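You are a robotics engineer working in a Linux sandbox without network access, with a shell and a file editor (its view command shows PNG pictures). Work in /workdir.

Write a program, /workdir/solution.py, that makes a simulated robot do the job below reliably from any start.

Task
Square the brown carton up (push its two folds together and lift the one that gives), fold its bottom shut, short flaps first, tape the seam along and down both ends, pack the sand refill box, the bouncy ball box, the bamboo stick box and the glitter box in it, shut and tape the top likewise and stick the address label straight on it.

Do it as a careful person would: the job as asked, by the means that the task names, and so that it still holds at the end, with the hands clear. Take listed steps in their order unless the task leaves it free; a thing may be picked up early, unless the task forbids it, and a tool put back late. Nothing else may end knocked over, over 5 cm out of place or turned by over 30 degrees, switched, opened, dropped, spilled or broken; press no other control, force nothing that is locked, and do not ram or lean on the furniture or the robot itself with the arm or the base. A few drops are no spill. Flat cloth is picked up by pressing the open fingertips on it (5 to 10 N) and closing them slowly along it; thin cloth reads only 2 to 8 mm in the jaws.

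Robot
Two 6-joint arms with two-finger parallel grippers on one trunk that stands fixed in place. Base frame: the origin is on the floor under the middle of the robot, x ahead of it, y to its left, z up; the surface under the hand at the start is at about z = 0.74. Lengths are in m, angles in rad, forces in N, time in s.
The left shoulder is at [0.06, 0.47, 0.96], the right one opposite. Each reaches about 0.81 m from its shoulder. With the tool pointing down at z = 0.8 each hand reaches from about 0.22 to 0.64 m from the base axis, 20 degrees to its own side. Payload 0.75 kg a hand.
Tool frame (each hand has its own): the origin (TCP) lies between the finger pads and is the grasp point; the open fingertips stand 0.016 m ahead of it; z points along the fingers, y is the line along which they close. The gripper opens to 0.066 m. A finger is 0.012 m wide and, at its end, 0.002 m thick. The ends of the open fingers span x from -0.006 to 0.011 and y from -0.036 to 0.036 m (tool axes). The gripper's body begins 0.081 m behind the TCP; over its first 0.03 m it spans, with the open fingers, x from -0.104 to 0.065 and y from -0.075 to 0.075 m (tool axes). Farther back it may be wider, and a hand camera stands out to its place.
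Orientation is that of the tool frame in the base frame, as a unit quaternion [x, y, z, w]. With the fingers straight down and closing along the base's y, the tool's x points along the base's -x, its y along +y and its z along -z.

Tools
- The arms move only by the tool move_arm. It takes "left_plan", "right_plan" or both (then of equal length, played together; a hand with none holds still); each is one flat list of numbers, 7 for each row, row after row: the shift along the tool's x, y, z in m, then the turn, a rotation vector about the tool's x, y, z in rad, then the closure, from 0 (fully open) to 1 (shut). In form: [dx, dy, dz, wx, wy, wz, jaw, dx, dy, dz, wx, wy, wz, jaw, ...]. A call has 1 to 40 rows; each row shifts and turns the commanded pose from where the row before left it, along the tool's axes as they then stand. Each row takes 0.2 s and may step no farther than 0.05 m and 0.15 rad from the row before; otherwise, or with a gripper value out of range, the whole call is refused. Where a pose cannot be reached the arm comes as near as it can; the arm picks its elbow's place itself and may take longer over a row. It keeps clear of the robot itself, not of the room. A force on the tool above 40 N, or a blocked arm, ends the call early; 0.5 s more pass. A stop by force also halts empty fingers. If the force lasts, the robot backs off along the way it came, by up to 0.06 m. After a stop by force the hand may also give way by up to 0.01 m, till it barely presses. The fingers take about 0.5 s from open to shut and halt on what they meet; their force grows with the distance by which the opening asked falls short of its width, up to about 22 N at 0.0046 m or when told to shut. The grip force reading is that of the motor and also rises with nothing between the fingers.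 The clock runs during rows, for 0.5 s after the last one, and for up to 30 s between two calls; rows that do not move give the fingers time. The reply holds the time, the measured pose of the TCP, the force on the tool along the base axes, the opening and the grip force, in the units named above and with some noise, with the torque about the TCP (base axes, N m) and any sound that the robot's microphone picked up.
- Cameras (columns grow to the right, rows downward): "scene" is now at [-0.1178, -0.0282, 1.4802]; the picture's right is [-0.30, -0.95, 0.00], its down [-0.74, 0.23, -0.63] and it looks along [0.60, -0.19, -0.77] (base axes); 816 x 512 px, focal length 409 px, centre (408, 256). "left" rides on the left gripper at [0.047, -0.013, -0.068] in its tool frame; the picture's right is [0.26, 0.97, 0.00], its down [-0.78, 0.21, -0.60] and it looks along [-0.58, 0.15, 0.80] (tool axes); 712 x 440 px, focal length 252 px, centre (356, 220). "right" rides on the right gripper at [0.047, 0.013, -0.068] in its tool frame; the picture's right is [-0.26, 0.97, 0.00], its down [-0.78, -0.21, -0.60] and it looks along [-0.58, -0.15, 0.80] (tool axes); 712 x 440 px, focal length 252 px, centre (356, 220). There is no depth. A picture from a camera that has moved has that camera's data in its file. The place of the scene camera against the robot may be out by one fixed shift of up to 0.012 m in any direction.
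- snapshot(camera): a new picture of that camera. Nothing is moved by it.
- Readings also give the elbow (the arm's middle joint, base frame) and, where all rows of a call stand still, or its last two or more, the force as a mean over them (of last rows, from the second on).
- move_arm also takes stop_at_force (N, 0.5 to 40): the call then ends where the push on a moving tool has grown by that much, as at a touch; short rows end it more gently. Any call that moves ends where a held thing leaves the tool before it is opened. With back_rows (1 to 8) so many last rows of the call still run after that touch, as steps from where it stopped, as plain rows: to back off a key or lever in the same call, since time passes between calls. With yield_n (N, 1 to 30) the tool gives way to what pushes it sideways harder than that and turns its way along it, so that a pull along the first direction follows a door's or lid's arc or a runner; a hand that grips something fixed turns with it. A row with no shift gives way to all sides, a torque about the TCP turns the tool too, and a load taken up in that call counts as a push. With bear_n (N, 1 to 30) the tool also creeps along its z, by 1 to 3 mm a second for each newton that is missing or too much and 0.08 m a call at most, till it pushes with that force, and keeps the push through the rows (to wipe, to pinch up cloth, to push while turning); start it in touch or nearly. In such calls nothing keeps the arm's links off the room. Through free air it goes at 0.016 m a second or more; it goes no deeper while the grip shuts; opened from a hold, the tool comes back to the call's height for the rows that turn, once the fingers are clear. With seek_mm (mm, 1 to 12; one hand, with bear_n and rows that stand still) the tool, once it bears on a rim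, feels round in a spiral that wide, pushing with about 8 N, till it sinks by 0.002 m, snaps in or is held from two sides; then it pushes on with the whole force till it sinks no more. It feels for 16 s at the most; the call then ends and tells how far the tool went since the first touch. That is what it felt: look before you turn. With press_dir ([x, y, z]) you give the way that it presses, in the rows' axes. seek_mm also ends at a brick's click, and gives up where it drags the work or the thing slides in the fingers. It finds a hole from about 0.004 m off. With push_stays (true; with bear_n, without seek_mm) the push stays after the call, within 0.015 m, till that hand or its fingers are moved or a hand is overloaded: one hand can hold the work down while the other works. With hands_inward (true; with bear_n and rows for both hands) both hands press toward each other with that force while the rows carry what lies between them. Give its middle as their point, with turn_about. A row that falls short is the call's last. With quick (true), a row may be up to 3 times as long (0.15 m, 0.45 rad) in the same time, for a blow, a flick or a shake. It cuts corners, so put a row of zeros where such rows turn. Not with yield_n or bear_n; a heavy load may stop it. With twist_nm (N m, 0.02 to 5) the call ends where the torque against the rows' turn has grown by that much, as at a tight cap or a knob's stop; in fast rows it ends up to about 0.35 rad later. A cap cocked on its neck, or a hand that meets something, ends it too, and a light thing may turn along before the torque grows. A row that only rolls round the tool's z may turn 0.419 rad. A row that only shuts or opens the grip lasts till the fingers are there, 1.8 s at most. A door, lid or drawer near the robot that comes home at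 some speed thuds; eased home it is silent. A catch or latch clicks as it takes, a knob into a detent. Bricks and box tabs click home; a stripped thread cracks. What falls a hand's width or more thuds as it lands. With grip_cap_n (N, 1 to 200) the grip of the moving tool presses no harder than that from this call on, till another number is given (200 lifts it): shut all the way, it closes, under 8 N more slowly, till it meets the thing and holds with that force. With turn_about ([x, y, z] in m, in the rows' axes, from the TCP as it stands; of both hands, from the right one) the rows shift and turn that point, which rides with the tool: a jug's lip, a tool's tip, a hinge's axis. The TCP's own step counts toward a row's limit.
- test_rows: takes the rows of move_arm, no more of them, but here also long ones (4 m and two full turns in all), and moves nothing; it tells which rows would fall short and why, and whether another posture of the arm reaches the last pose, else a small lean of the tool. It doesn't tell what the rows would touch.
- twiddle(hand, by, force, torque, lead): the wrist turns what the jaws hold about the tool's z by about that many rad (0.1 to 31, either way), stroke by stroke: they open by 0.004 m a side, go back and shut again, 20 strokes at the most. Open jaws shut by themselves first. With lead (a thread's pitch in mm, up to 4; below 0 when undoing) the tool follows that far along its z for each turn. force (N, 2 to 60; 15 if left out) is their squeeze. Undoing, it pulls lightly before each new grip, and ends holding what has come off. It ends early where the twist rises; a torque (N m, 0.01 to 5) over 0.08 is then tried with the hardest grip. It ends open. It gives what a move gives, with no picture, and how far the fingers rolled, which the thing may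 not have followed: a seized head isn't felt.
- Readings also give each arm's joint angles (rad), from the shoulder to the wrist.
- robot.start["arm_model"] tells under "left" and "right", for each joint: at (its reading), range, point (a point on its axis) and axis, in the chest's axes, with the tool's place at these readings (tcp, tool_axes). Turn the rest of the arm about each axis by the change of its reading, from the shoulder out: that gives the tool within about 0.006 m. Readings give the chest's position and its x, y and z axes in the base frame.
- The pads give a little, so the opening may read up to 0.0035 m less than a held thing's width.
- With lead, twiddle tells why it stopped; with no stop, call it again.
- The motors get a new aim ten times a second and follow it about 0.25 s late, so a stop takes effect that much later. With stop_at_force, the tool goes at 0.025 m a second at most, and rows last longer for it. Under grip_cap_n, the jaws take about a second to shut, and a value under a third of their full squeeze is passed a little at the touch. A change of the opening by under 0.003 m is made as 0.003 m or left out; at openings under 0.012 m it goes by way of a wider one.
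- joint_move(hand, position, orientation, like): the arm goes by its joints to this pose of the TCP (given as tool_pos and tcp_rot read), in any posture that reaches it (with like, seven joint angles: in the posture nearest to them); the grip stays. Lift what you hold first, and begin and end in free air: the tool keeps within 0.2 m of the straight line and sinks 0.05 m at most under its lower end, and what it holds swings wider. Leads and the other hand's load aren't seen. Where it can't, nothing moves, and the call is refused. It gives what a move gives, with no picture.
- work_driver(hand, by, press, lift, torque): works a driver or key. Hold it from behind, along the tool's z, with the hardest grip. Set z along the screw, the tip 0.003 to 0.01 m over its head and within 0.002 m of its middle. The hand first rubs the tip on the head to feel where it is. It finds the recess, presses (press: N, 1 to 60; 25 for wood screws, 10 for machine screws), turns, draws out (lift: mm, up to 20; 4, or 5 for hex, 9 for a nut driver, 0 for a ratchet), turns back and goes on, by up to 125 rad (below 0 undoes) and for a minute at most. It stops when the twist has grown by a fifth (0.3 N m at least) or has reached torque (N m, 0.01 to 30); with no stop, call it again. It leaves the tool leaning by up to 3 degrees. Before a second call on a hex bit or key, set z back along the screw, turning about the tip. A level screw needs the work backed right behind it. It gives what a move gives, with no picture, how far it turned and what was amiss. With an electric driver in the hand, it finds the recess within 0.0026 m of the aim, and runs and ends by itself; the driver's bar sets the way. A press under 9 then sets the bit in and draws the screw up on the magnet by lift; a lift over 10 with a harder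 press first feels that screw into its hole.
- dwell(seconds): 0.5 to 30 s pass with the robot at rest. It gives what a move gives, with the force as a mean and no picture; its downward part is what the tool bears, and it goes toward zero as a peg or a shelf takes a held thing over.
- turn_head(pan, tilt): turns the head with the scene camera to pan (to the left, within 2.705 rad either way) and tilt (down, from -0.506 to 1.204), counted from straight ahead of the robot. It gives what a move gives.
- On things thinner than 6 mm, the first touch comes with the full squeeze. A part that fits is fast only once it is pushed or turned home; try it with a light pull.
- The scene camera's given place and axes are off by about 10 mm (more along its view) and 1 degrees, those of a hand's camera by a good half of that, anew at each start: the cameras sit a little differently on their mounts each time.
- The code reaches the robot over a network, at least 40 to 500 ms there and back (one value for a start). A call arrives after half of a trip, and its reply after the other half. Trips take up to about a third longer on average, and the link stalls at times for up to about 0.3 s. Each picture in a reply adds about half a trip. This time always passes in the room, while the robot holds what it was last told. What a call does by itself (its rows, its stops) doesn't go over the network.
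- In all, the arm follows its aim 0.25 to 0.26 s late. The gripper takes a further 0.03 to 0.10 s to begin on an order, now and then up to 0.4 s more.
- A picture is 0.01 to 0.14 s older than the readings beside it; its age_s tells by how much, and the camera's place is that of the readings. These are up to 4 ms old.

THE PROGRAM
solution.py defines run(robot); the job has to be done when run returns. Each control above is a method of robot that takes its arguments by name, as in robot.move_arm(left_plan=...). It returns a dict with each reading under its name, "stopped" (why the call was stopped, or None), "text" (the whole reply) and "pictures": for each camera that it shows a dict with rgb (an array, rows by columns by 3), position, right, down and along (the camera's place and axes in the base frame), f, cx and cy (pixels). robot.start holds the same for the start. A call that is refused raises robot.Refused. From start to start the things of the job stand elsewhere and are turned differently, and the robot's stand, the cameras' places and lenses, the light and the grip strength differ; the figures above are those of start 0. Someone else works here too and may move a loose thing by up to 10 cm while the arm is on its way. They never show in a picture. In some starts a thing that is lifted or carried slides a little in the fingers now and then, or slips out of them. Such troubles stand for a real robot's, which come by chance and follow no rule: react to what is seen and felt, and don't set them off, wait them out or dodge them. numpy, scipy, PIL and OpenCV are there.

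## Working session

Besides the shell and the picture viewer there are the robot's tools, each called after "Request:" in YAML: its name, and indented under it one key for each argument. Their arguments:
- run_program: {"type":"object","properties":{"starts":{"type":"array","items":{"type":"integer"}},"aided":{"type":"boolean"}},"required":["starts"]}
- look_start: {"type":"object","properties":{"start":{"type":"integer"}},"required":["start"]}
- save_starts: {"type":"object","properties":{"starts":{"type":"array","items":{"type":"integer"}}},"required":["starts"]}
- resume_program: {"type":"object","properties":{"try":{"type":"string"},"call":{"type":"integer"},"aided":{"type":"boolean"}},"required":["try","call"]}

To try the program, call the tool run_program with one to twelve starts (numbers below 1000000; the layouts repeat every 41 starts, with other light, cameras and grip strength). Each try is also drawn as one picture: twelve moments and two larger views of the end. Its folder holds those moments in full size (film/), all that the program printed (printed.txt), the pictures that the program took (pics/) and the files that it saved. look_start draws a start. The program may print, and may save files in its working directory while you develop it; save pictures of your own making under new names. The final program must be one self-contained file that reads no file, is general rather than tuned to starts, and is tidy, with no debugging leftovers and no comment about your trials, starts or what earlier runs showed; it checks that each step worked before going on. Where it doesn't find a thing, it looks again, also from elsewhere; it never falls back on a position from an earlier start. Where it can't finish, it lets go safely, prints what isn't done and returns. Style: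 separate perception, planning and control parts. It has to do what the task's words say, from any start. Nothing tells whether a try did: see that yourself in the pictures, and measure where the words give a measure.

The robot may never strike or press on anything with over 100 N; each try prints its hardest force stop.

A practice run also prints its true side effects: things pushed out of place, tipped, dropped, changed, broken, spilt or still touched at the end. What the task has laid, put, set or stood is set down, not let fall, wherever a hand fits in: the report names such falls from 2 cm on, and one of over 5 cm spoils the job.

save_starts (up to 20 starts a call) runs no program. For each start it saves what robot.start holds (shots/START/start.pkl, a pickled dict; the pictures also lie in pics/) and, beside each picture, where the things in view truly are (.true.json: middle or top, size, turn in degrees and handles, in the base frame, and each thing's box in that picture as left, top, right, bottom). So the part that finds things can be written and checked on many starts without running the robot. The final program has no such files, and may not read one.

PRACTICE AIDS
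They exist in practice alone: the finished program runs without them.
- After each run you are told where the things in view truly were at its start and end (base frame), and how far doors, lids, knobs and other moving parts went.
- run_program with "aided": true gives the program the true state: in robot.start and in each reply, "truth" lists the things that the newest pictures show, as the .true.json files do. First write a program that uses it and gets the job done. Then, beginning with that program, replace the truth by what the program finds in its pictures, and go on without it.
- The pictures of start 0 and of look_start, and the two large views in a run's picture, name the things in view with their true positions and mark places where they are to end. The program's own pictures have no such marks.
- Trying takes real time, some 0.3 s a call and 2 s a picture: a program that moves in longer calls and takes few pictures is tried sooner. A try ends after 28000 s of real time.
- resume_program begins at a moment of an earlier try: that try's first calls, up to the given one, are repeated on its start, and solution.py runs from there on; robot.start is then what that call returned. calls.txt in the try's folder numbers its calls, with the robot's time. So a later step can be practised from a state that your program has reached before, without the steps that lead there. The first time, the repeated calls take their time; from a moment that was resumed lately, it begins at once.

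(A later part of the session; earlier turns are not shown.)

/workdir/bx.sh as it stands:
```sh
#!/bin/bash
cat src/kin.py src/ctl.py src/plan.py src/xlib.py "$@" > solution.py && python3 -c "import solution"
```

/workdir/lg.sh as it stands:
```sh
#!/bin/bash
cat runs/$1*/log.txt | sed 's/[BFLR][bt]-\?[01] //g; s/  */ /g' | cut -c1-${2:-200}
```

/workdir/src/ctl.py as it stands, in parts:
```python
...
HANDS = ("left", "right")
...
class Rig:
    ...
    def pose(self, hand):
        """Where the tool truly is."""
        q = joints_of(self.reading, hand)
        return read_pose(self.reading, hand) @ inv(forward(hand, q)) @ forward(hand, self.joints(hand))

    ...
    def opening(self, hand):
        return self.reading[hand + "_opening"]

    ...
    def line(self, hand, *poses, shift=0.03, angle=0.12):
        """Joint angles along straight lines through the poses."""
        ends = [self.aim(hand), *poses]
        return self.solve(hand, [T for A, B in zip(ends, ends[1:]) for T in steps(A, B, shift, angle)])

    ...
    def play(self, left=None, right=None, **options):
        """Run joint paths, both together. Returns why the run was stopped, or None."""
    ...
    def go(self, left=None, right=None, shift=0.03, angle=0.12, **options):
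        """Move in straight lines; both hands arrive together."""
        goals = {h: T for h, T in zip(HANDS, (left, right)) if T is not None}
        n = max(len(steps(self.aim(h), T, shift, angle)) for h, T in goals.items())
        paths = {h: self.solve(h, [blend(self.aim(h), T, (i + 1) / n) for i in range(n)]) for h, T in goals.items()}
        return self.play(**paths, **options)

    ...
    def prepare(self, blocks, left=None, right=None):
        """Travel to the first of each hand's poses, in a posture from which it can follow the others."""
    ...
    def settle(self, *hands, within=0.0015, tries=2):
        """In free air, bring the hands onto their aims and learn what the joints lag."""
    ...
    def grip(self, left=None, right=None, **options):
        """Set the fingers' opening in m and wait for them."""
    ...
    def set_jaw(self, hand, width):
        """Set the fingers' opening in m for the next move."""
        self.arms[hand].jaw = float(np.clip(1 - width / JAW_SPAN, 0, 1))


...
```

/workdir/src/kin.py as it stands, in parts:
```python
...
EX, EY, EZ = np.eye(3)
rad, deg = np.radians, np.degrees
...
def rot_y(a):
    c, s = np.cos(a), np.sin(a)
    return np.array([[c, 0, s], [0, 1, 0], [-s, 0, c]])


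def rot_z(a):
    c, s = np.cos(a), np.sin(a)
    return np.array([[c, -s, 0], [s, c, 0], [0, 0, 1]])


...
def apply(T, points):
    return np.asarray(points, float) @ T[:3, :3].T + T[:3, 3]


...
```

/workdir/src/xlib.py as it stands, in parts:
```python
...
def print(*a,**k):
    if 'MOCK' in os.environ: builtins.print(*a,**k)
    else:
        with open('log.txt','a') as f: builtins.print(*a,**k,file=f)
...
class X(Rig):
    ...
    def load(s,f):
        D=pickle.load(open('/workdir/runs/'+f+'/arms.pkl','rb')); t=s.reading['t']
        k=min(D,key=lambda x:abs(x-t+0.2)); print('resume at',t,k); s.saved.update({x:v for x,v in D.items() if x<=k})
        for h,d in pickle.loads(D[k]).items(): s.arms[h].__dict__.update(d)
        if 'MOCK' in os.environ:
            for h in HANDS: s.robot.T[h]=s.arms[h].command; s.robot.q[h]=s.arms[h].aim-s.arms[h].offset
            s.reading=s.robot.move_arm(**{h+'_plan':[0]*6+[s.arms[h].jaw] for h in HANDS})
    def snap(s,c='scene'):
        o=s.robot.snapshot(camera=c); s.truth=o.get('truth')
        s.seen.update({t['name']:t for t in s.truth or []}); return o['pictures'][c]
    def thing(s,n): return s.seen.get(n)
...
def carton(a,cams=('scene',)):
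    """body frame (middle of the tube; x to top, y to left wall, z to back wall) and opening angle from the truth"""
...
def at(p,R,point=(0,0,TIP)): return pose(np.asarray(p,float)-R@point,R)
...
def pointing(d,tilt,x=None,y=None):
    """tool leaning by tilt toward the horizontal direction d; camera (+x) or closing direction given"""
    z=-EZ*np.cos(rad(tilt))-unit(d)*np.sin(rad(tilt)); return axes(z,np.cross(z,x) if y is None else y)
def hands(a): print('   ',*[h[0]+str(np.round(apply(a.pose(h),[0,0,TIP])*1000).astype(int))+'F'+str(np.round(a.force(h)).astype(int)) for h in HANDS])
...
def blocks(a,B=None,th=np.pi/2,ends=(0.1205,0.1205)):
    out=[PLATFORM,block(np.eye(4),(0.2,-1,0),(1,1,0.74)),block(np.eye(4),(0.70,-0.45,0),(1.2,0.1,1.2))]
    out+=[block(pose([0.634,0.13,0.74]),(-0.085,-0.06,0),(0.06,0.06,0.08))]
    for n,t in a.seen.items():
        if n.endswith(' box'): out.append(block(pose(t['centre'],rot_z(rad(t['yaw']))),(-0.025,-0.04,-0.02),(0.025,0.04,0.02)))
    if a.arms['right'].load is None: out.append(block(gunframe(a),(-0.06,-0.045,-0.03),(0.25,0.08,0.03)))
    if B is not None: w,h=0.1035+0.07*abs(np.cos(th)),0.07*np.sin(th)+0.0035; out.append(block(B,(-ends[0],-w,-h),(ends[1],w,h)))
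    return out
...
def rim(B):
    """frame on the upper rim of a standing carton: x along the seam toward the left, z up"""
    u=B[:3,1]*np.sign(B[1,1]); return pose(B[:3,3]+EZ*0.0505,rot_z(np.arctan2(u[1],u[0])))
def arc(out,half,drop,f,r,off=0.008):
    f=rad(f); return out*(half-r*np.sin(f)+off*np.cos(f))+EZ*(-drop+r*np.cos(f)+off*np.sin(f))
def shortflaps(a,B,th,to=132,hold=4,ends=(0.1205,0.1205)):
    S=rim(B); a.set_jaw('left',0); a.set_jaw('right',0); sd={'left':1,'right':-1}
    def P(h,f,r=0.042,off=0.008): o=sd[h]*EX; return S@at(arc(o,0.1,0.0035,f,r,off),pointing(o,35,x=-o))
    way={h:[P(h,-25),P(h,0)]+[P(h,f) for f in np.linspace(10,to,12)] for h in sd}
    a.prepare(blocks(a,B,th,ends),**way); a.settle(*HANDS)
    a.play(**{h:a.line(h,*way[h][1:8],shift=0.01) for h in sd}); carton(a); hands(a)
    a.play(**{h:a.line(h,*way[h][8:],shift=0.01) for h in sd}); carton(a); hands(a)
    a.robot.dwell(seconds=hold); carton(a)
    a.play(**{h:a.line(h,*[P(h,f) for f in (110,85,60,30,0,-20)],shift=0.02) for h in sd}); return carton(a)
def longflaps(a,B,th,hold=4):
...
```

```bash
cd /workdir
cat > src/x13.py <<'E'
def run(robot):
    a=X(robot); a.load('024_start12'); a.theta=rad(75)
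    B,th=carton(a); M=pose([0.418,-0.113,0.861],rot_z(rad(40))@rot_y(np.pi/2))
    if 'MOCK' in os.environ: th=rad(75); B=M; a.seen['glitter box']['centre']=[0.528,0.179,0.756]
    S=rim(B); u=S[:3,0]; print('rim',S)
    F=S@pose([0.07*np.cos(th),0.07*np.sin(th),0]); Q=F@pose([0,-0.07,0])   # front wall is at +y of the rim frame; Q = rim frame of the squared carton
    a.set_jaw('left',0.04); a.set_jaw('right',0)
    def L(z): return at(apply(F,[0.03,0,z]),pointing(u,35,x=u),(0,0,0))
    def P(f,r=0.045,off=0.008): o=-EX; return Q@at(arc(o,0.1,0.0035,f,r,off)+0.015*EY,pointing(EY,25,y=EY*np.cos(rad(25))-EZ*np.sin(rad(25))))
    def P(f,r=0.045,off=0.008): o=-EX; return Q@at(arc(o,0.1,0.0035,f,r,off)+0.015*EY,pointing(o,25,x=-o))
    a.prepare(blocks(a,B,th),left=[L(0.1),L(0.05)],right=[P(-50),P(0),P(45),P(90),P(130)]); a.settle(*HANDS)
    a.go(left=L(0.05),shift=0.015); a.settle('left'); a.grip(left=0); carton(a); hands(a); print(a.opening('left'))
    for f in (-20,-5,10,25,45,70,90):
        a.go(right=P(f),shift=0.008); carton(a); hands(a)
    a.snap('right'); a.snap('left')
    a.play(right=a.line('right',P(60),P(30),P(0))); carton(a)
    a.play(right=a.line('right',P(30),P(60),P(90),P(110),P(130),shift=0.012)); carton(a); hands(a)
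    a.play(right=a.line('right',P(110),P(90),P(60),P(30))); carton(a)
    a.play(right=a.line('right',P(60),P(90),P(110),P(130),shift=0.012)); a.robot.dwell(seconds=20); carton(a)
    a.play(right=a.line('right',P(110),P(90),P(60),P(30))); carton(a)
    a.grip(left=0.04); a.go(left=L(0.1)); carton(a); a.robot.dwell(seconds=20); carton(a)
E
./bx.sh src/x13.py && T0=90.9 timeout 100 python3 mock.py 12
```

```text
mock t 131 calls 25
```

Request:
resume_program:
  try: "024_start12"
  call: 68
  aided: true

```text
start 12: the program ran to its end; ended at 174 s after 44 calls; force stops 0; side effects: none; picture: runs/026_start12/film.png
truly, at the start (base frame, m): brown carton middle [0.448, -0.09, 0.742], turned -90.0 degrees; sand refill box middle [0.334, 0.169, 0.758], turned -137.0 degrees; brown carton inside top [0.403, -0.09, 0.813], turned -90.0 degrees; bouncy ball box middle [0.451, 0.213, 0.757], turned 78.0 degrees; bamboo stick box middle [0.372, 0.082, 0.755], turned -92.0 degrees; glitter box middle [0.512, 0.047, 0.756], turned 73.0 degrees; address label middle [0.608, 0.13, 0.815], turned -90.0 degrees; brown carton back wall middle [0.448, -0.23, 0.751], turned to 178.0 degrees (shut 90.0, open 0.0); brown carton back bottom flap middle [0.362, -0.23, 0.751], turned to 0.0 degrees (shut 90.0, open 0.0); brown carton back top flap middle [0.534, -0.23, 0.751], turned to 0.0 degrees (shut 90.0, open 0.0); brown carton front bottom flap middle [0.362, -0.09, 0.742], turned to 0.0 degrees (shut 90.0, open 0.0); brown carton left wall middle [0.448, -0.06, 0.748], turned to 2.0 degrees (shut 90.0, open 0.0); brown carton left bottom flap middle [0.366, -0.06, 0.748], turned to 0.0 degrees (shut 90.0, open 0.0); brown carton front top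 flap middle [0.534, -0.09, 0.742], turned to 0.0 degrees (shut 90.0, open 0.0); brown carton left top flap middle [0.53, -0.06, 0.748], turned to 0.0 degrees (shut 90.0, open 0.0); red tape gun middle [0.472, -0.453, 0.769], turned 5.0 degrees
truly, at the end (base frame, m): brown carton middle [0.334, -0.13, 0.861], turned -45.0 degrees; sand refill box middle [0.334, 0.169, 0.758], turned -137.0 degrees; bouncy ball box middle [0.451, 0.214, 0.757], turned 78.0 degrees; bamboo stick box middle [0.366, 0.096, 0.755], turned -88.0 degrees; glitter box middle [0.528, 0.179, 0.756], turned 87.0 degrees; brown carton right bottom flap middle [0.45, -0.146, 0.944], turned to 1.4 degrees (shut 90.0, open 0.0); brown carton front bottom flap middle [0.334, -0.13, 0.948], turned to 0.3 degrees (shut 90.0, open 0.0); brown carton right wall middle [0.451, -0.147, 0.861], turned to 96.0 degrees (shut 90.0, open 0.0); brown carton left bottom flap middle [0.308, -0.003, 0.944], turned to 0.3 degrees (shut 90.0, open 0.0); brown carton back bottom flap middle [0.425, -0.019, 0.948], turned to 0.0 degrees (shut 90.0, open 0.0); brown carton left wall middle [0.307, -0.003, 0.861], turned to 96.0 degrees (shut 90.0, open 0.0); brown carton right top flap middle [0.451, -0.147, 0.779], turned to -0.0 degrees (shut 90.0, open 0.0); brown carton back wall middle [0.425, -0.019, 0.861], turned to 84.0 degrees (shut 90.0, open 0.0); brown carton front top flap middle [0.334, -0.13, 0.775], turned to 1.2 degrees (shut 90.0, open 0.0); brown carton back top flap middle [0.425, -0.019, 0.775], turned to -0.9 degrees (shut 90.0, open 0.0); brown carton left top flap middle [0.309, -0.004, 0.779], turned to 4.0 degrees (shut 90.0, open 0.0)
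truly, parts that move: brown carton back wall turns from 90 (shut) to 0 (open) degrees: 178 at the start, 46.1 to 178 on the way, 84 at the end; brown carton back bottom flap turns from 90 (shut) to 0 (open) degrees: 0 at the start, 0 to 0 on the way, 0 at the end; brown carton back top flap turns from 90 (shut) to 0 (open) degrees: 0 at the start, -0.9 to 0 on the way, -0.9 at the end; brown carton front bottom flap turns from 90 (shut) to 0 (open) degrees: 0 at the start, -1.7 to 0.8 on the way, 0.3 at the end; brown carton left wall turns from 90 (shut) to 0 (open) degrees: 2 at the start, 2 to 133.9 on the way, 96 at the end; brown carton left bottom flap turns from 90 (shut) to 0 (open) degrees: 0 at the start, 0 to 0.3 on the way, 0.3 at the end; brown carton front top flap turns from 90 (shut) to 0 (open) degrees: 0 at the start, 0 to 1.2 on the way, 1.2 at the end; brown carton left top flap turns from 90 (shut) to 0 (open) degrees: 0 at the start, 0 to 4.6 on the way, 4 at the end
```

```bash
cd /workdir && ./lg.sh 026_start12 160; ls runs/026_start12/pics | tail -22 | tr '\n' ' '
```

```text
resume at 90.9 90.9
t91 carton [ 418 -113 861] x [-0. -0. -1.] y [-0.63 0.77 0. ] th 75 Lt5 n 10 err 1
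rim [[-0.635 -0.773 0. 0.418]
 [ 0.773 -0.635 0. -0.113]
 [ 0. 0. 1. 0.912]
 [ 0. 0. 0. 1. ]]
t112 carton [ 422 -110 862] x [-0. -0. -1.] y [-0.64 0.77 0. ] th 75 Lt5 n 11 err 1
 l[ 342 -126 945]F[ 6 -18 0] r[ 481 -215 930]F[-12 -4 -1]
0.0022
t114 carton [ 422 -108 862] x [-0. -0. -1.] y [-0.64 0.77 -0. ] th 76 Lt5 n 11 err 1
 l[ 342 -126 946]F[ 5 -17 -1] r[ 472 -203 947]F[ 0 -1 -6]
t115 carton [416 -98 862] x [-0. -0.01 -1. ] y [-0.64 0.77 -0. ] th 86 Lt5 Rb3 n 11 err 1
 l[ 343 -126 946]F[ 6 -14 0] r[ 466 -196 952]F[20 7 2]
t116 carton [408 -89 862] x [-0. -0. -1.] y [-0.64 0.77 -0. ] th 96 Lt5 Rb5 n 11 err 1
 l[ 343 -126 946]F[ 4 -14 0] r[ 460 -188 954]F[18 6 2]
t117 carton [397 -80 862] x [-0.01 -0.01 -1. ] y [-0.64 0.77 -0. ] th 107 Lt5 Rb6 n 11 err 1
 l[ 342 -126 946]F[ 4 -10 0] r[ 455 -178 952]F[20 7 2]
t118 carton [383 -76 862] x [-0.01 -0.01 -1. ] y [-0.63 0.78 -0. ] th 118 Lt5 Rb6 n 11 err 1
 l[ 340 -127 947]F[ 2 -10 0] r[ 447 -168 945]F[21 6 2]
t120 carton [369 -72 863] x [-0.01 -0.01 -1. ] y [-0.63 0.78 -0. ] th 129 Fb-2 Lt5 Rb6 n 11 err 1
 l[ 338 -128 947]F[ 1 -10 -2] r[ 439 -159 932]F[18 6 2]
t121 carton [366 -72 863] x [-0.02 -0. -1. ] y [-0.62 0.78 0.01] th 130 Fb-2 Lt5 Rb5 n 11 err 1
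 l[ 337 -127 947]F[ 0 -9 -3] r[ 437 -156 922]F[11 -1 11]
t122 carton [411 -95 863] x [-0.01 -0.01 -1. ] y [-0.63 0.77 -0.01] th 90 Lt5 Rb2 n 11 err 1
t125 carton [361 -71 863] x [-0.03 0.01 -1. ] y [-0.61 0.79 0.02] th 133 Lt4 Rb4 n 11 err 1
 l[ 335 -128 947]F[ 1 -10 -4] r[ 438 -154 899]F[14 3 23]
t126 carton [386 -78 865] x [ 0.02 -0.02 -1. ] y [-0.63 0.77 -0.03] th 116 Lt4 Rb2 n 11 err 1
t129 carton [360 -70 864] x [-0.04 0.01 -1. ] y [-0.61 0.79 0.03] th 134 Lt4 Rb4 n 11 err 1
t151 carton [385 -78 865] x [ 0.01 -0.02 -1. ] y [-0.63 0.78 -0.02] th 115 Lt4 Rb2 n 11 err 1
t153 carton [379 -75 861] x [-0. -0. -1.] y [-0.7 0.71 0. ] th 96 Lt4 n 12 err 1
t153 carton [379 -75 861] x [-0. -0. -1.] y [-0.7 0.71 0. ] th 96 Lt4 n 12 err 1
113_scene.json 113_scene.png 115_scene.json 115_scene.png 116_right.json 116_right.png 117_left.json 117_left.png 119_scene.json 119_scene.png 121_scene.json 121_scene.png 123_scene.json 123_scene.png 127_scene.json 127_scene.png 129_scene.json 129_scene.png 132_scene.json 132_scene.png 135_scene.json 135_scene.png 
```

View /workdir/runs/026_start12/film.png

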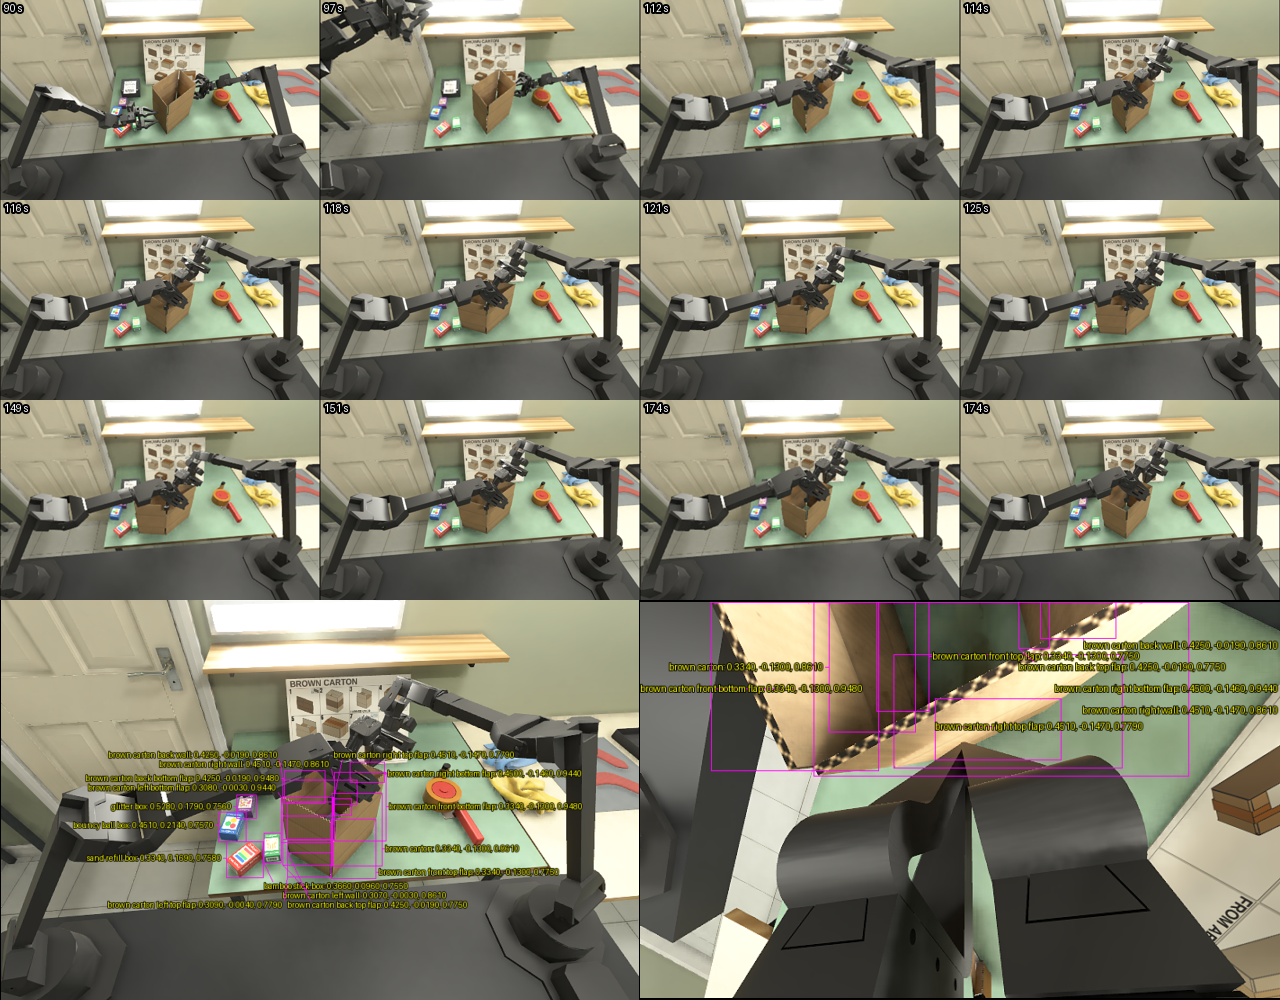

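```bash
cd /workdir && tail -3 runs/026_start12/calls.txt; python3 - <<'E'
import re
s=open('src/xlib.py').read()
s=s.replace("""def shortflaps(a,B,th,to=132,hold=4,ends=(0.1205,0.1205)):
    S=rim(B); a.set_jaw('left',0); a.set_jaw('right',0); sd={'left':1,'right':-1}
    def P(h,f,r=0.042,off=0.008)""","""def shortflaps(a,B,th,to=132,hold=4,ends=(0.1205,0.1205)):
    S=rim(B); S=S@pose([0,0,0],rot_z(0)); a.set_jaw('left',1); a.set_jaw('right',1); sd={'left':1,'right':-1}
    def P(h,f,r=0.048,off=0.008)""")
s=s.replace("""    a.play(**{h:a.line(h,*way[h][1:8],shift=0.01) for h in sd}); carton(a); hands(a)
    a.play(**{h:a.line(h,*way[h][8:],shift=0.01) for h in sd}); carton(a); hands(a)
    a.robot.dwell(seconds=hold); carton(a)
""","""    for i,j in ((1,3),(3,4),(4,6),(6,9),(9,14)): a.play(**{h:a.line(h,*way[h][i:j],shift=0.01) for h in sd}); carton(a); hands(a)
    a.robot.dwell(seconds=hold); carton(a)
""")
open('src/xlib.py','w').write(s)
E
cat > src/x12.py <<'E'
def run(robot):
    a=X(robot); a.load('026_start12'); a.theta=rad(96)
    B,th=carton(a); M=pose([0.379,-0.075,0.861],rot_z(rad(45))@rot_y(np.pi/2))
    if 'MOCK' in os.environ: th=rad(96); B=M; a.seen['glitter box']['centre']=[0.528,0.179,0.756]
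    B,th=shortflaps(a,B,th); a.snap('left'); a.snap('right')
    if 'MOCK' in os.environ: th=rad(90); B=M
    longflaps(a,B,th,(1,20))
E
./bx.sh src/x12.py && T0=174 timeout 100 python3 mock.py 12
```

```text
110 153.3 s snapshot
111 174.0 s dwell
112 174.1 s snapshot

mock t 213 calls 19
```

Request:
resume_program:
  try: "026_start12"
  call: 112
  aided: true

```text
start 12: the program ran to its end; ended at 253 s after 39 calls; force stops 1, the hardest at 40 N; side effects: order carton front bottom is still touched; picture: runs/027_start12/film.png
truly, at the start (base frame, m): brown carton middle [0.448, -0.09, 0.742], turned -90.0 degrees; sand refill box middle [0.334, 0.169, 0.758], turned -137.0 degrees; brown carton inside top [0.403, -0.09, 0.813], turned -90.0 degrees; bouncy ball box middle [0.451, 0.213, 0.757], turned 78.0 degrees; bamboo stick box middle [0.372, 0.082, 0.755], turned -92.0 degrees; glitter box middle [0.512, 0.047, 0.756], turned 73.0 degrees; address label middle [0.608, 0.13, 0.815], turned -90.0 degrees; brown carton back wall middle [0.448, -0.23, 0.751], turned to 178.0 degrees (shut 90.0, open 0.0); brown carton back bottom flap middle [0.362, -0.23, 0.751], turned to 0.0 degrees (shut 90.0, open 0.0); brown carton back top flap middle [0.534, -0.23, 0.751], turned to 0.0 degrees (shut 90.0, open 0.0); brown carton front bottom flap middle [0.362, -0.09, 0.742], turned to 0.0 degrees (shut 90.0, open 0.0); brown carton left wall middle [0.448, -0.06, 0.748], turned to 2.0 degrees (shut 90.0, open 0.0); brown carton left bottom flap middle [0.366, -0.06, 0.748], turned to 0.0 degrees (shut 90.0, open 0.0); brown carton front top flap middle [0.534, -0.09, 0.742], turned to 0.0 degrees (shut 90.0, open 0.0); brown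 carton left top flap middle [0.53, -0.06, 0.748], turned to 0.0 degrees (shut 90.0, open 0.0); red tape gun middle [0.472, -0.453, 0.769], turned 5.0 degrees
truly, at the end (base frame, m): brown carton middle [0.332, -0.133, 0.861], turned -39.0 degrees; sand refill box middle [0.334, 0.169, 0.758], turned -137.0 degrees; brown carton inside top [0.377, -0.077, 0.906], turned -39.0 degrees; bouncy ball box middle [0.451, 0.214, 0.757], turned 78.0 degrees; bamboo stick box middle [0.366, 0.096, 0.755], turned -88.0 degrees; glitter box middle [0.528, 0.179, 0.756], turned 87.0 degrees; address label middle [0.608, 0.13, 0.815], turned -90.0 degrees; brown carton front bottom flap middle [0.333, -0.132, 0.948], turned to 1.7 degrees (shut 90.0, open 0.0); brown carton back bottom flap middle [0.424, -0.024, 0.948], turned to 1.4 degrees (shut 90.0, open 0.0); brown carton right bottom flap middle [0.436, -0.123, 0.928], turned to 55.6 degrees (shut 90.0, open 0.0); brown carton back wall middle [0.425, -0.023, 0.861], turned to 91.4 degrees (shut 90.0, open 0.0); brown carton left bottom flap middle [0.323, -0.035, 0.925], turned to 61.3 degrees (shut 90.0, open 0.0); brown carton right wall middle [0.458, -0.142, 0.861], turned to 88.6 degrees (shut 90.0, open 0.0); brown carton left wall middle [0.299, -0.014, 0.861], turned to 88.6 degrees (shut 90.0, open 0.0); brown carton front top flap middle [0.333, -0.133, 0.775], turned to 0.9 degrees (shut 90.0, open 0.0); brown carton back top flap middle [0.425, -0.023, 0.775], turned to 0.4 degrees (shut 90.0, open 0.0)
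truly, parts that move: brown carton back wall turns from 90 (shut) to 0 (open) degrees: 178 at the start, 46.1 to 178 on the way, 91.4 at the end; brown carton back bottom flap turns from 90 (shut) to 0 (open) degrees: 0 at the start, 0 to 4.7 on the way, 1.4 at the end; brown carton back top flap turns from 90 (shut) to 0 (open) degrees: 0 at the start, -0.9 to 2.7 on the way, 0.4 at the end; brown carton front bottom flap turns from 90 (shut) to 0 (open) degrees: 0 at the start, -1.7 to 5.5 on the way, 1.7 at the end; brown carton left wall turns from 90 (shut) to 0 (open) degrees: 2 at the start, 2 to 133.9 on the way, 88.6 at the end; brown carton left bottom flap turns from 90 (shut) to 0 (open) degrees: 0 at the start, 0 to 107.1 on the way, 61.3 at the end; brown carton front top flap turns from 90 (shut) to 0 (open) degrees: 0 at the start, -3.1 to 1.2 on the way, 0.9 at the end; brown carton left top flap turns from 90 (shut) to 0 (open) degrees: 0 at the start, 0 to 4.6 on the way, 4 at the end
```

```bash
cd /workdir && ./lg.sh 027_start12 160
```

```text
resume at 174.1 153.2
t174 carton [379 -75 861] x [-0. -0. -1.] y [-0.7 0.71 0. ] th 96 Lt4 n 12 err 1
t184 carton [380 -75 861] x [ 0. -0. -1.] y [-0.69 0.72 -0. ] th 91 Lb9 Lt4 Rb8 n 10 err 1
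 l[306 -4 954]F[-6 13 -1] r[ 452 -149 957]F[22 8 2]
t185 carton [380 -76 862] x [ 0. -0. -1.] y [-0.69 0.72 -0. ] th 90 Lb18 Lt4 Rb16 n 10 err 1
 l[312 -11 953]F[-8 14 -1] r[ 448 -144 956]F[22 6 3]
t186 carton [381 -79 861] x [ 0. 0. -1.] y [-0.69 0.72 0. ] th 90 Lb37 Lt4 Rb38 n 10 err 1
 l[324 -23 946]F[-9 15 0] r[ 435 -133 948]F[22 6 1]
t187 carton [382 -79 861] x [ 0. -0. -1.] y [-0.69 0.73 -0. ] th 90 Lb70 Lt4 Rb68 n 10 err 1
 l[338 -37 928]F[-9 13 4] r[ 422 -120 929]F[12 2 6]
t189 carton [383 -77 861] x [ 0. 0. -1.] y [-0.69 0.73 -0. ] th 90 Lb106 Lt4 Rb97 n 11 err 1
 l[342 -41 903]F[ 5 -8 19] r[ 421 -113 906]F[10 5 32]
t189 carton [383 -77 861] x [ 0. 0. -1.] y [-0.69 0.73 -0. ] th 90 Lb107 Lt4 Rb97 n 11 err 1
t196 carton [381 -76 861] x [-0. 0. -1.] y [-0.68 0.73 0. ] th 90 Lb62 Lt4 Rb56 n 11 err 1
t212 carton [396 -66 861] x [-0. -0. -1.] y [-0.67 0.74 -0. ] th 90 Bb5 Bt3 Fb6 Lb62 Rb56 n 10 err 1
 l[444 -11 954]F[24 4 7] r[ 345 -121 954]F[-25 -25 7]
t213.0 l [458 6 966] e[0 0 0] F[-4 5 0] op0 r [ 353 -118 965] e[0 0 0] F[2 4 1] op0 stopped in row 4 (right hand): the force on the tool passed its limit at 40 
t213 carton [408 -57 861] x [ 0. 0. -1.] y [-0.62 0.79 0. ] th 90 Bb5 Bt2 Fb5 Ft-3 Lb62 Rb56 n 10 err 1
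 l[458 -5 954]F[-4 5 0] r[ 354 -107 953]F[2 4 1]
t213 carton [408 -57 861] x [ 0. 0. -1.] y [-0.62 0.79 -0. ] th 90 Bb5 Bt2 Fb5 Ft-3 Lb62 Rb56 n 10 err 1
t217 carton [377 -77 862] x [ 0. -0. -1.] y [-0.77 0.63 -0. ] th 89 Fb2 Lb62 Rb56 n 10 err 1
t219.5 l [464 10 960] e[0 0 0] F[-6 5 0] op0 r [ 356 -118 929] e[0 1 0] F[4 4 0] op0 stopped in row 9 (left hand): the arm was blocked; the commanded pose is no
t220 carton [411 -48 863] x [ 0.02 0.02 -1. ] y [-0.68 0.73 0. ] th 90 Bb2 Fb2 Ft-2 Lb62 Rb56 n 10 err 1
t242 carton [379 -78 861] x [ 0. -0. -1.] y [-0.78 0.62 -0. ] th 89 Fb2 Lb61 Rb56 n 10 err 1
t242 carton [379 -78 861] x [ 0. 0. -1.] y [-0.78 0.63 -0. ] th 89 Fb2 Lb61 Rb56 n 10 err 1
```

View /workdir/runs/027_start12/film.png

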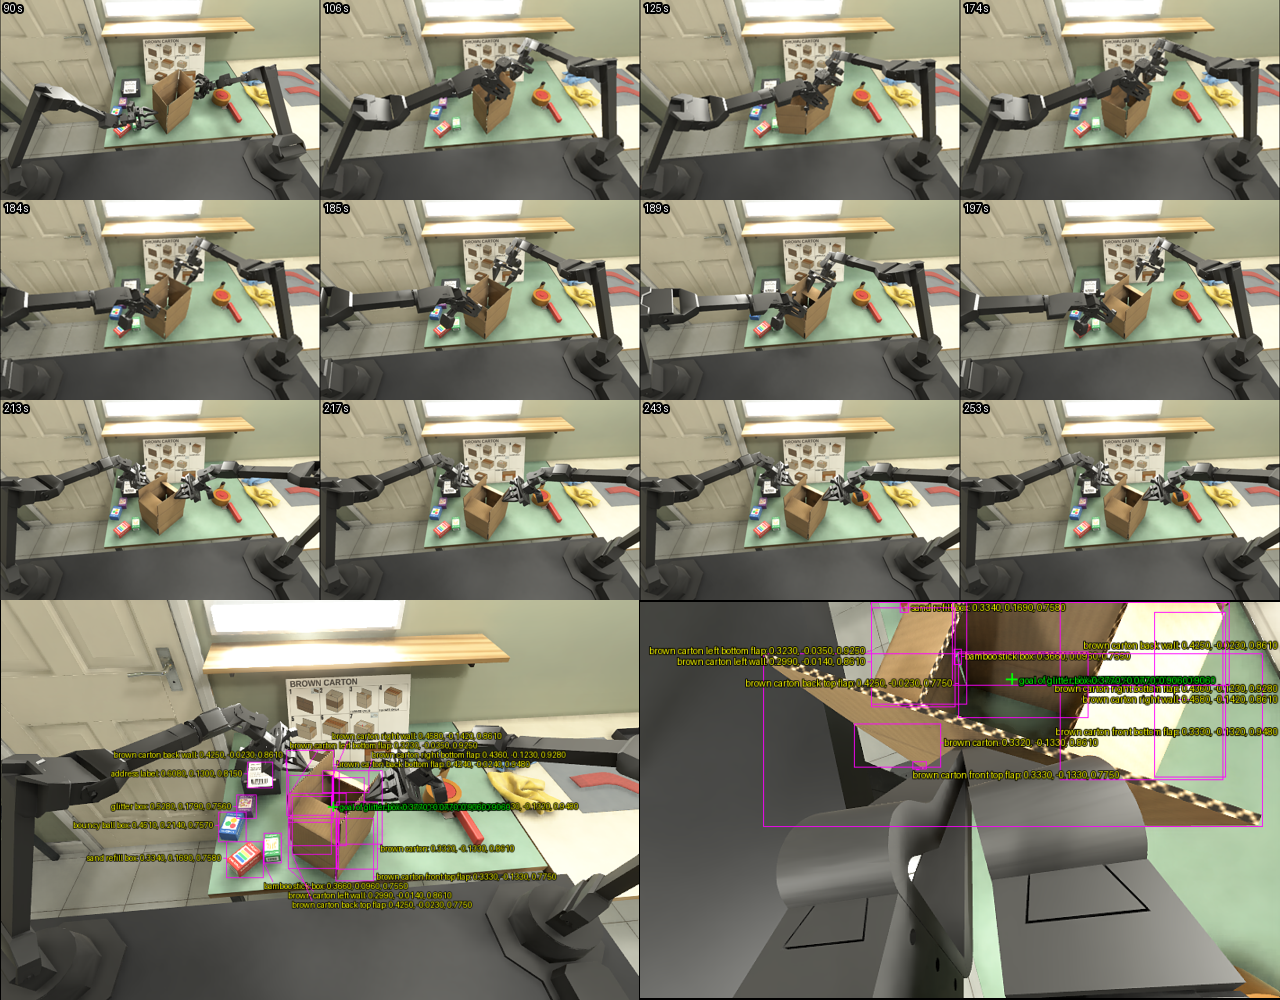

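```bash
cd /workdir
grep -n "19[0-9]\.. s" runs/027_start12/calls.txt; cat > src/x12.py <<'E'
def run(robot):
    a=X(robot); a.load('027_start12'); a.theta=rad(90)
    B,th=carton(a); M=pose([0.381,-0.076,0.861],rot_z(rad(43))@rot_y(np.pi/2))
    if 'MOCK' in os.environ: th=rad(90); B=M; a.seen['glitter box']['centre']=[0.528,0.179,0.756]
    S=rim(B); a.set_jaw('left',0); a.set_jaw('right',0); sd={'left':1,'right':-1}
    def P(h,f,r=0.04,off=0.007): o=sd[h]*EX; return S@at(arc(o,0.1,0.0035,f,r,off),pointing(o,25,x=-o))
    def both(*F,**k): a.play(**{h:a.line(h,*[P(h,f) for f in F],**k) for h in sd}); carton(a); hands(a)
    both(20,50,70,90,shift=0.012); both(105,shift=0.008); both(120,shift=0.008); both(135,shift=0.008); a.snap('left'); both(110,90,60,shift=0.012)
    both(90,110,135,145,shift=0.01); a.robot.dwell(seconds=15); both(110,90,60,30,shift=0.012)
    B,th=carton(a)
    if 'MOCK' in os.environ: th=rad(90); B=M
    longflaps(a,B,th,(1,20))
E
./bx.sh src/x12.py && T0=196 timeout 100 python3 mock.py 12
```

```text
127:127 193.7 s dwell
128:128 193.8 s snapshot
129:129 196.4 s move_arm
130:130 196.5 s snapshot
131:131 196.7 s snapshot
132:132 196.8 s snapshot

mock t 230 calls 17
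```

Request:
resume_program:
  try: "027_start12"
  call: 130
  aided: true

```text
start 12: the program ran to its end; ended at 283 s after 37 calls; force stops 1, the hardest at 40 N; side effects: none; picture: runs/028_start12/film.png
truly, at the start (base frame, m): brown carton middle [0.448, -0.09, 0.742], turned -90.0 degrees; sand refill box middle [0.334, 0.169, 0.758], turned -137.0 degrees; brown carton inside top [0.403, -0.09, 0.813], turned -90.0 degrees; bouncy ball box middle [0.451, 0.213, 0.757], turned 78.0 degrees; bamboo stick box middle [0.372, 0.082, 0.755], turned -92.0 degrees; glitter box middle [0.512, 0.047, 0.756], turned 73.0 degrees; address label middle [0.608, 0.13, 0.815], turned -90.0 degrees; brown carton back wall middle [0.448, -0.23, 0.751], turned to 178.0 degrees (shut 90.0, open 0.0); brown carton back bottom flap middle [0.362, -0.23, 0.751], turned to 0.0 degrees (shut 90.0, open 0.0); brown carton back top flap middle [0.534, -0.23, 0.751], turned to 0.0 degrees (shut 90.0, open 0.0); brown carton front bottom flap middle [0.362, -0.09, 0.742], turned to 0.0 degrees (shut 90.0, open 0.0); brown carton left wall middle [0.448, -0.06, 0.748], turned to 2.0 degrees (shut 90.0, open 0.0); brown carton left bottom flap middle [0.366, -0.06, 0.748], turned to 0.0 degrees (shut 90.0, open 0.0); brown carton front top flap middle [0.534, -0.09, 0.742], turned to 0.0 degrees (shut 90.0, open 0.0); brown carton left top flap middle [0.53, -0.06, 0.748], turned to 0.0 degrees (shut 90.0, open 0.0); red tape gun middle [0.472, -0.453, 0.769], turned 5.0 degrees
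truly, at the end (base frame, m): brown carton middle [0.339, -0.136, 0.861], turned -40.0 degrees; sand refill box middle [0.334, 0.169, 0.758], turned -137.0 degrees; brown carton inside top [0.385, -0.081, 0.906], turned -40.0 degrees; bouncy ball box middle [0.451, 0.214, 0.757], turned 78.0 degrees; bamboo stick box middle [0.366, 0.096, 0.755], turned -88.0 degrees; glitter box middle [0.528, 0.179, 0.756], turned 87.0 degrees; address label middle [0.608, 0.13, 0.815], turned -90.0 degrees; brown carton front bottom flap middle [0.339, -0.136, 0.948], turned to 1.5 degrees (shut 90.0, open 0.0); brown carton back bottom flap middle [0.433, -0.029, 0.948], turned to 1.4 degrees (shut 90.0, open 0.0); brown carton back wall middle [0.434, -0.029, 0.861], turned to 91.7 degrees (shut 90.0, open 0.0); brown carton left bottom flap middle [0.333, -0.039, 0.922], turned to 67.9 degrees (shut 90.0, open 0.0); brown carton right bottom flap middle [0.441, -0.127, 0.924], turned to 62.9 degrees (shut 90.0, open 0.0); brown carton left wall middle [0.308, -0.017, 0.861], turned to 88.3 degrees (shut 90.0, open 0.0); brown carton right wall middle [0.464, -0.148, 0.861], turned to 88.3 degrees (shut 90.0, open 0.0); brown carton front top flap middle [0.339, -0.136, 0.775], turned to 1.2 degrees (shut 90.0, open 0.0); brown carton back top flap middle [0.434, -0.029, 0.775], turned to 0.1 degrees (shut 90.0, open 0.0)
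truly, parts that move: brown carton back wall turns from 90 (shut) to 0 (open) degrees: 178 at the start, 84 to 178 on the way, 91.7 at the end; brown carton back bottom flap turns from 90 (shut) to 0 (open) degrees: 0 at the start, -0.1 to 5.9 on the way, 1.4 at the end; brown carton back top flap turns from 90 (shut) to 0 (open) degrees: 0 at the start, -0.9 to 2.7 on the way, 0.1 at the end; brown carton front bottom flap turns from 90 (shut) to 0 (open) degrees: 0 at the start, 0 to 7 on the way, 1.5 at the end; brown carton left wall turns from 90 (shut) to 0 (open) degrees: 2 at the start, 2 to 96 on the way, 88.3 at the end; brown carton left bottom flap turns from 90 (shut) to 0 (open) degrees: 0 at the start, 0 to 114 on the way, 67.9 at the end; brown carton front top flap turns from 90 (shut) to 0 (open) degrees: 0 at the start, -2.8 to 1.2 on the way, 1.2 at the end; brown carton left top flap turns from 90 (shut) to 0 (open) degrees: 0 at the start, 0 to 4 on the way, 4 at the end
```

```bash
cd /workdir && ./lg.sh 028_start12 160; ls runs/028_start12/film
```

```text
resume at 196.5 196.4
t196 carton [381 -76 861] x [-0. 0. -1.] y [-0.68 0.73 0. ] th 90 Lb62 Lt4 Rb56 n 11 err 1
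t199 carton [380 -75 861] x [ 0. -0. -1.] y [-0.69 0.73 -0. ] th 89 Lb85 Lt4 Rb80 n 11 err 1
 l[339 -33 917]F[-6 9 3] r[ 423 -119 918]F[5 2 6]
t200 carton [380 -75 861] x [ 0. -0. -1.] y [-0.69 0.73 -0. ] th 89 Lb98 Lt4 Rb96 n 10 err 1
 l[340 -32 908]F[ 0 -4 8] r[ 423 -119 908]F[5 2 8]
t202 carton [380 -75 861] x [-0. -0. -1.] y [-0.68 0.73 0. ] th 89 Lb108 Lt4 Rb108 n 10 err 1
 l[341 -32 901]F[ 0 -5 14] r[ 424 -119 899]F[1 2 9]
t203 carton [381 -74 861] x [-0. -0. -1.] y [-0.68 0.73 -0. ] th 89 Lb107 Lt4 Rb107 n 10 err 1
 l[341 -31 902]F[ 10 -18 8] r[ 424 -119 900]F[ 9 7 24]
t205 carton [379 -75 861] x [-0. -0. -1.] y [-0.68 0.73 -0. ] th 89 Lb63 Lt4 Rb60 n 11 err 1
 l[334 -24 930]F[ 8 -14 -2] r[ 426 -126 933]F[-3 -1 -7]
t207 carton [381 -75 861] x [ 0. 0. -1.] y [-0.69 0.73 0. ] th 89 Lb112 Lt4 Rb107 n 11 err 1
 l[338 -27 901]F[ 7 -13 9] r[ 425 -118 900]F[ 9 10 28]
t225 carton [381 -78 861] x [-0. -0. -1.] y [-0.68 0.74 0. ] th 87 Lb68 Lt4 Rb63 n 11 err 1
 l[324 -12 942]F[ 7 -13 -2] r[ 439 -141 943]F[-16 -9 -4]
t225 carton [381 -78 861] x [-0. -0. -1.] y [-0.68 0.74 0. ] th 87 Lb68 Lt4 Rb63 n 11 err 1
t241 carton [400 -71 861] x [-0. -0. -1.] y [-0.7 0.72 0. ] th 90 Bb6 Bt3 Fb7 Lb68 Rb63 n 10 err 1
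 l[442 -11 954]F[23 5 6] r[ 347 -122 950]F[-24 -25 4]
t242.4 l [457 4 965] e[0 0 0] F[-4 6 0] op0 r [ 354 -119 961] e[0 0 0] F[2 5 2] op0 stopped in row 4 (right hand): the force on the tool passed its limit at 40 
t242 carton [411 -62 861] x [-0. -0. -1.] y [-0.63 0.77 0. ] th 90 Bb6 Bt2 Fb6 Ft-3 Lb68 Rb63 n 10 err 1
 l[458 -6 954]F[-4 6 0] r[ 354 -109 950]F[2 5 2]
t242 carton [411 -62 861] x [-0. -0. -1.] y [-0.63 0.77 0. ] th 90 Bb5 Bt2 Fb6 Ft-3 Lb68 Rb63 n 10 err 1
t246 carton [387 -85 862] x [ 0. -0. -1.] y [-0.77 0.64 -0. ] th 88 Bb2 Fb2 Lb68 Rb63 n 10 err 1
t248.9 l [467 10 964] e[0 0 0] F[-7 7 -1] op0 r [ 358 -118 926] e[0 0 0] F[2 1 0] op0 stopped in row 9 (left hand): the arm was blocked; the commanded pose is n
t249 carton [420 -57 861] x [-0. 0. -1.] y [-0.67 0.74 0. ] th 90 Bb3 Fb2 Ft-2 Lb68 Rb63 n 10 err 1
t272 carton [386 -82 862] x [-0. -0. -1.] y [-0.77 0.64 0. ] th 88 Fb2 Lb68 Rb63 n 10 err 1
t272 carton [386 -83 861] x [-0. -0. -1.] y [-0.77 0.64 0. ] th 88 Fb2 Lb68 Rb63 n 10 err 1
00_174s.png
01_194s.png
02_197s.png
03_201s.png
04_203s.png
05_207s.png
06_226s.png
07_241s.png
08_244s.png
09_269s.png
10_272s.png
11_283s.png
```

View /workdir/runs/028_start12/film.png

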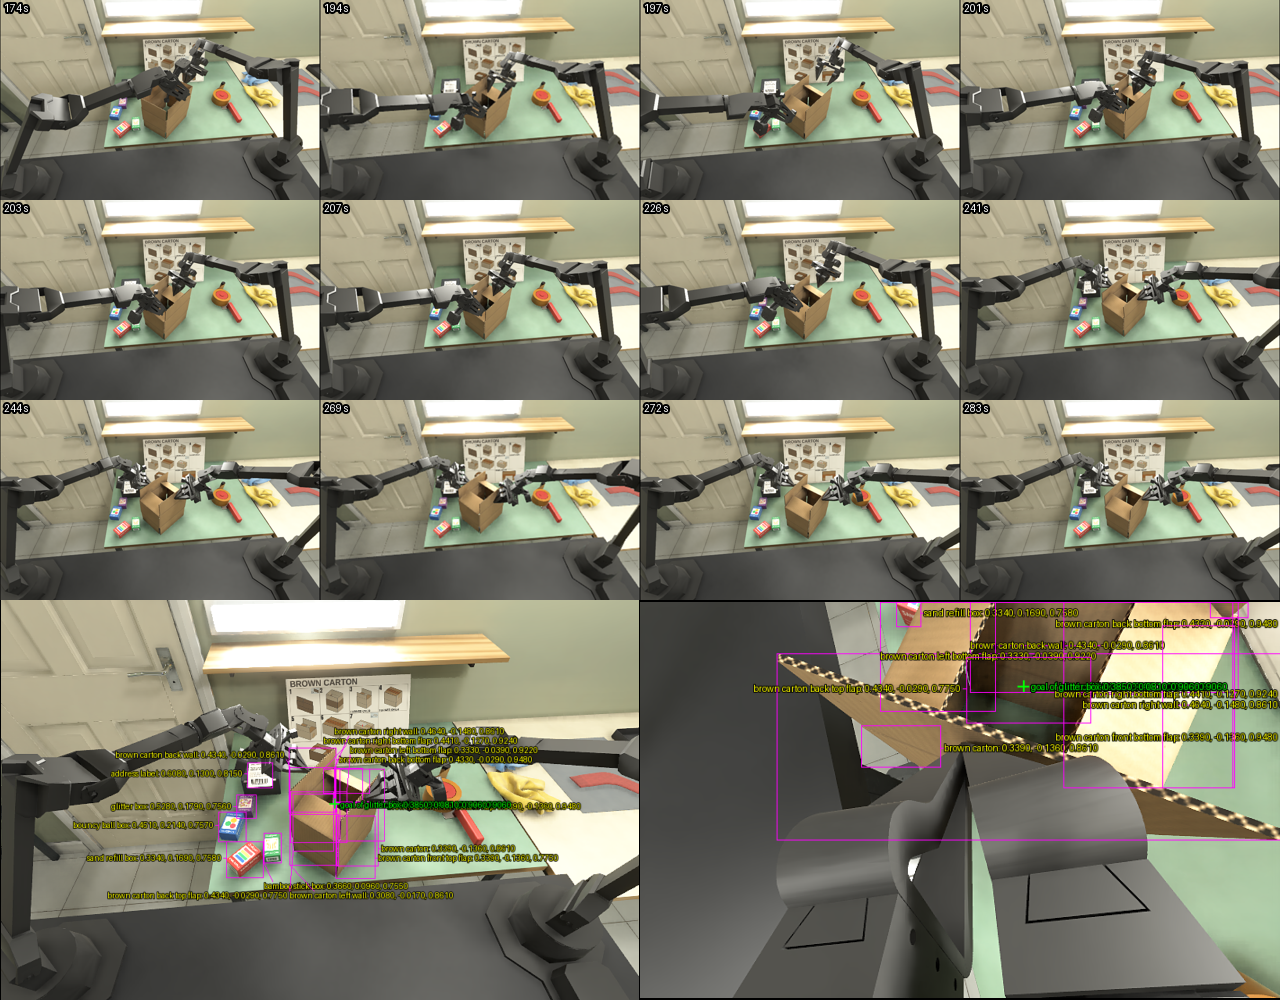

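```bash
cd /workdir && cat > src/x12.py <<'E'
def run(robot):
    a=X(robot); a.load('027_start12'); a.theta=rad(90)
    B,th=carton(a); M=pose([0.381,-0.076,0.861],rot_z(rad(43))@rot_y(np.pi/2))
    if 'MOCK' in os.environ: th=rad(90); B=M; a.seen['glitter box']['centre']=[0.528,0.179,0.756]
    S=rim(B); a.set_jaw('left',1); a.set_jaw('right',1); sd={'left':1,'right':-1}
    def P(h,f,r,off=0.007): o=sd[h]*EX; return S@at(arc(o,0.1,0.0035,f,r,off),pointing(o,35,x=-o))
    def both(*F,**k): a.play(**{h:a.line(h,*[P(h,*f) for f in F],**k) for h in sd}); carton(a); hands(a)
    both((20,0.045),(50,0.045),(70,0.04),(90,0.034),shift=0.012); both((110,0.03),shift=0.008); both((125,0.03),shift=0.008); both((140,0.031),shift=0.008); a.snap('left'); both((155,0.034),shift=0.008)
    both((120,0.03),(90,0.032),(60,0.035),(20,0.045),shift=0.012)
    B,th=carton(a)
    if 'MOCK' in os.environ: th=rad(90); B=M
    if min(a.thing('brown carton %s bottom flap'%k)['now'] for k in ('left','right'))>74 or 'MOCK' in os.environ: longflaps(a,B,th,(1,20))
E
./bx.sh src/x12.py && T0=196 timeout 100 python3 mock.py 12
```

```text
mock t 206 calls 7Traceback (most recent call last):
  File "/workdir/mock.py", line 42, in <module>
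    with contextlib.redirect_stdout(b): S.run(m)
                                        ~~~~~^^^
  File "/workdir/solution.py", line 712, in run
    if min(a.thing('brown carton %s bottom flap'%k)['now'] for k in ('left','right'))>74 or 'MOCK' in os.environ: longflaps(a,B,th,(1,20))
       ~~~^^^^^^^^^^^^^^^^^^^^^^^^^^^^^^^^^^^^^^^^^^^^^^^^^^^^^^^^^^^^^^^^^^^^^^^^^^^
  File "/workdir/solution.py", line 712, in <genexpr>
    if min(a.thing('brown carton %s bottom flap'%k)['now'] for k in ('left','right'))>74 or 'MOCK' in os.environ: longflaps(a,B,th,(1,20))
           ~~~~~~~~~~~~~~~~~~~~~~~~~~~~~~~~~~~~~~~~^^^^^^^
TypeError: 'NoneType' object is not subscriptable
```

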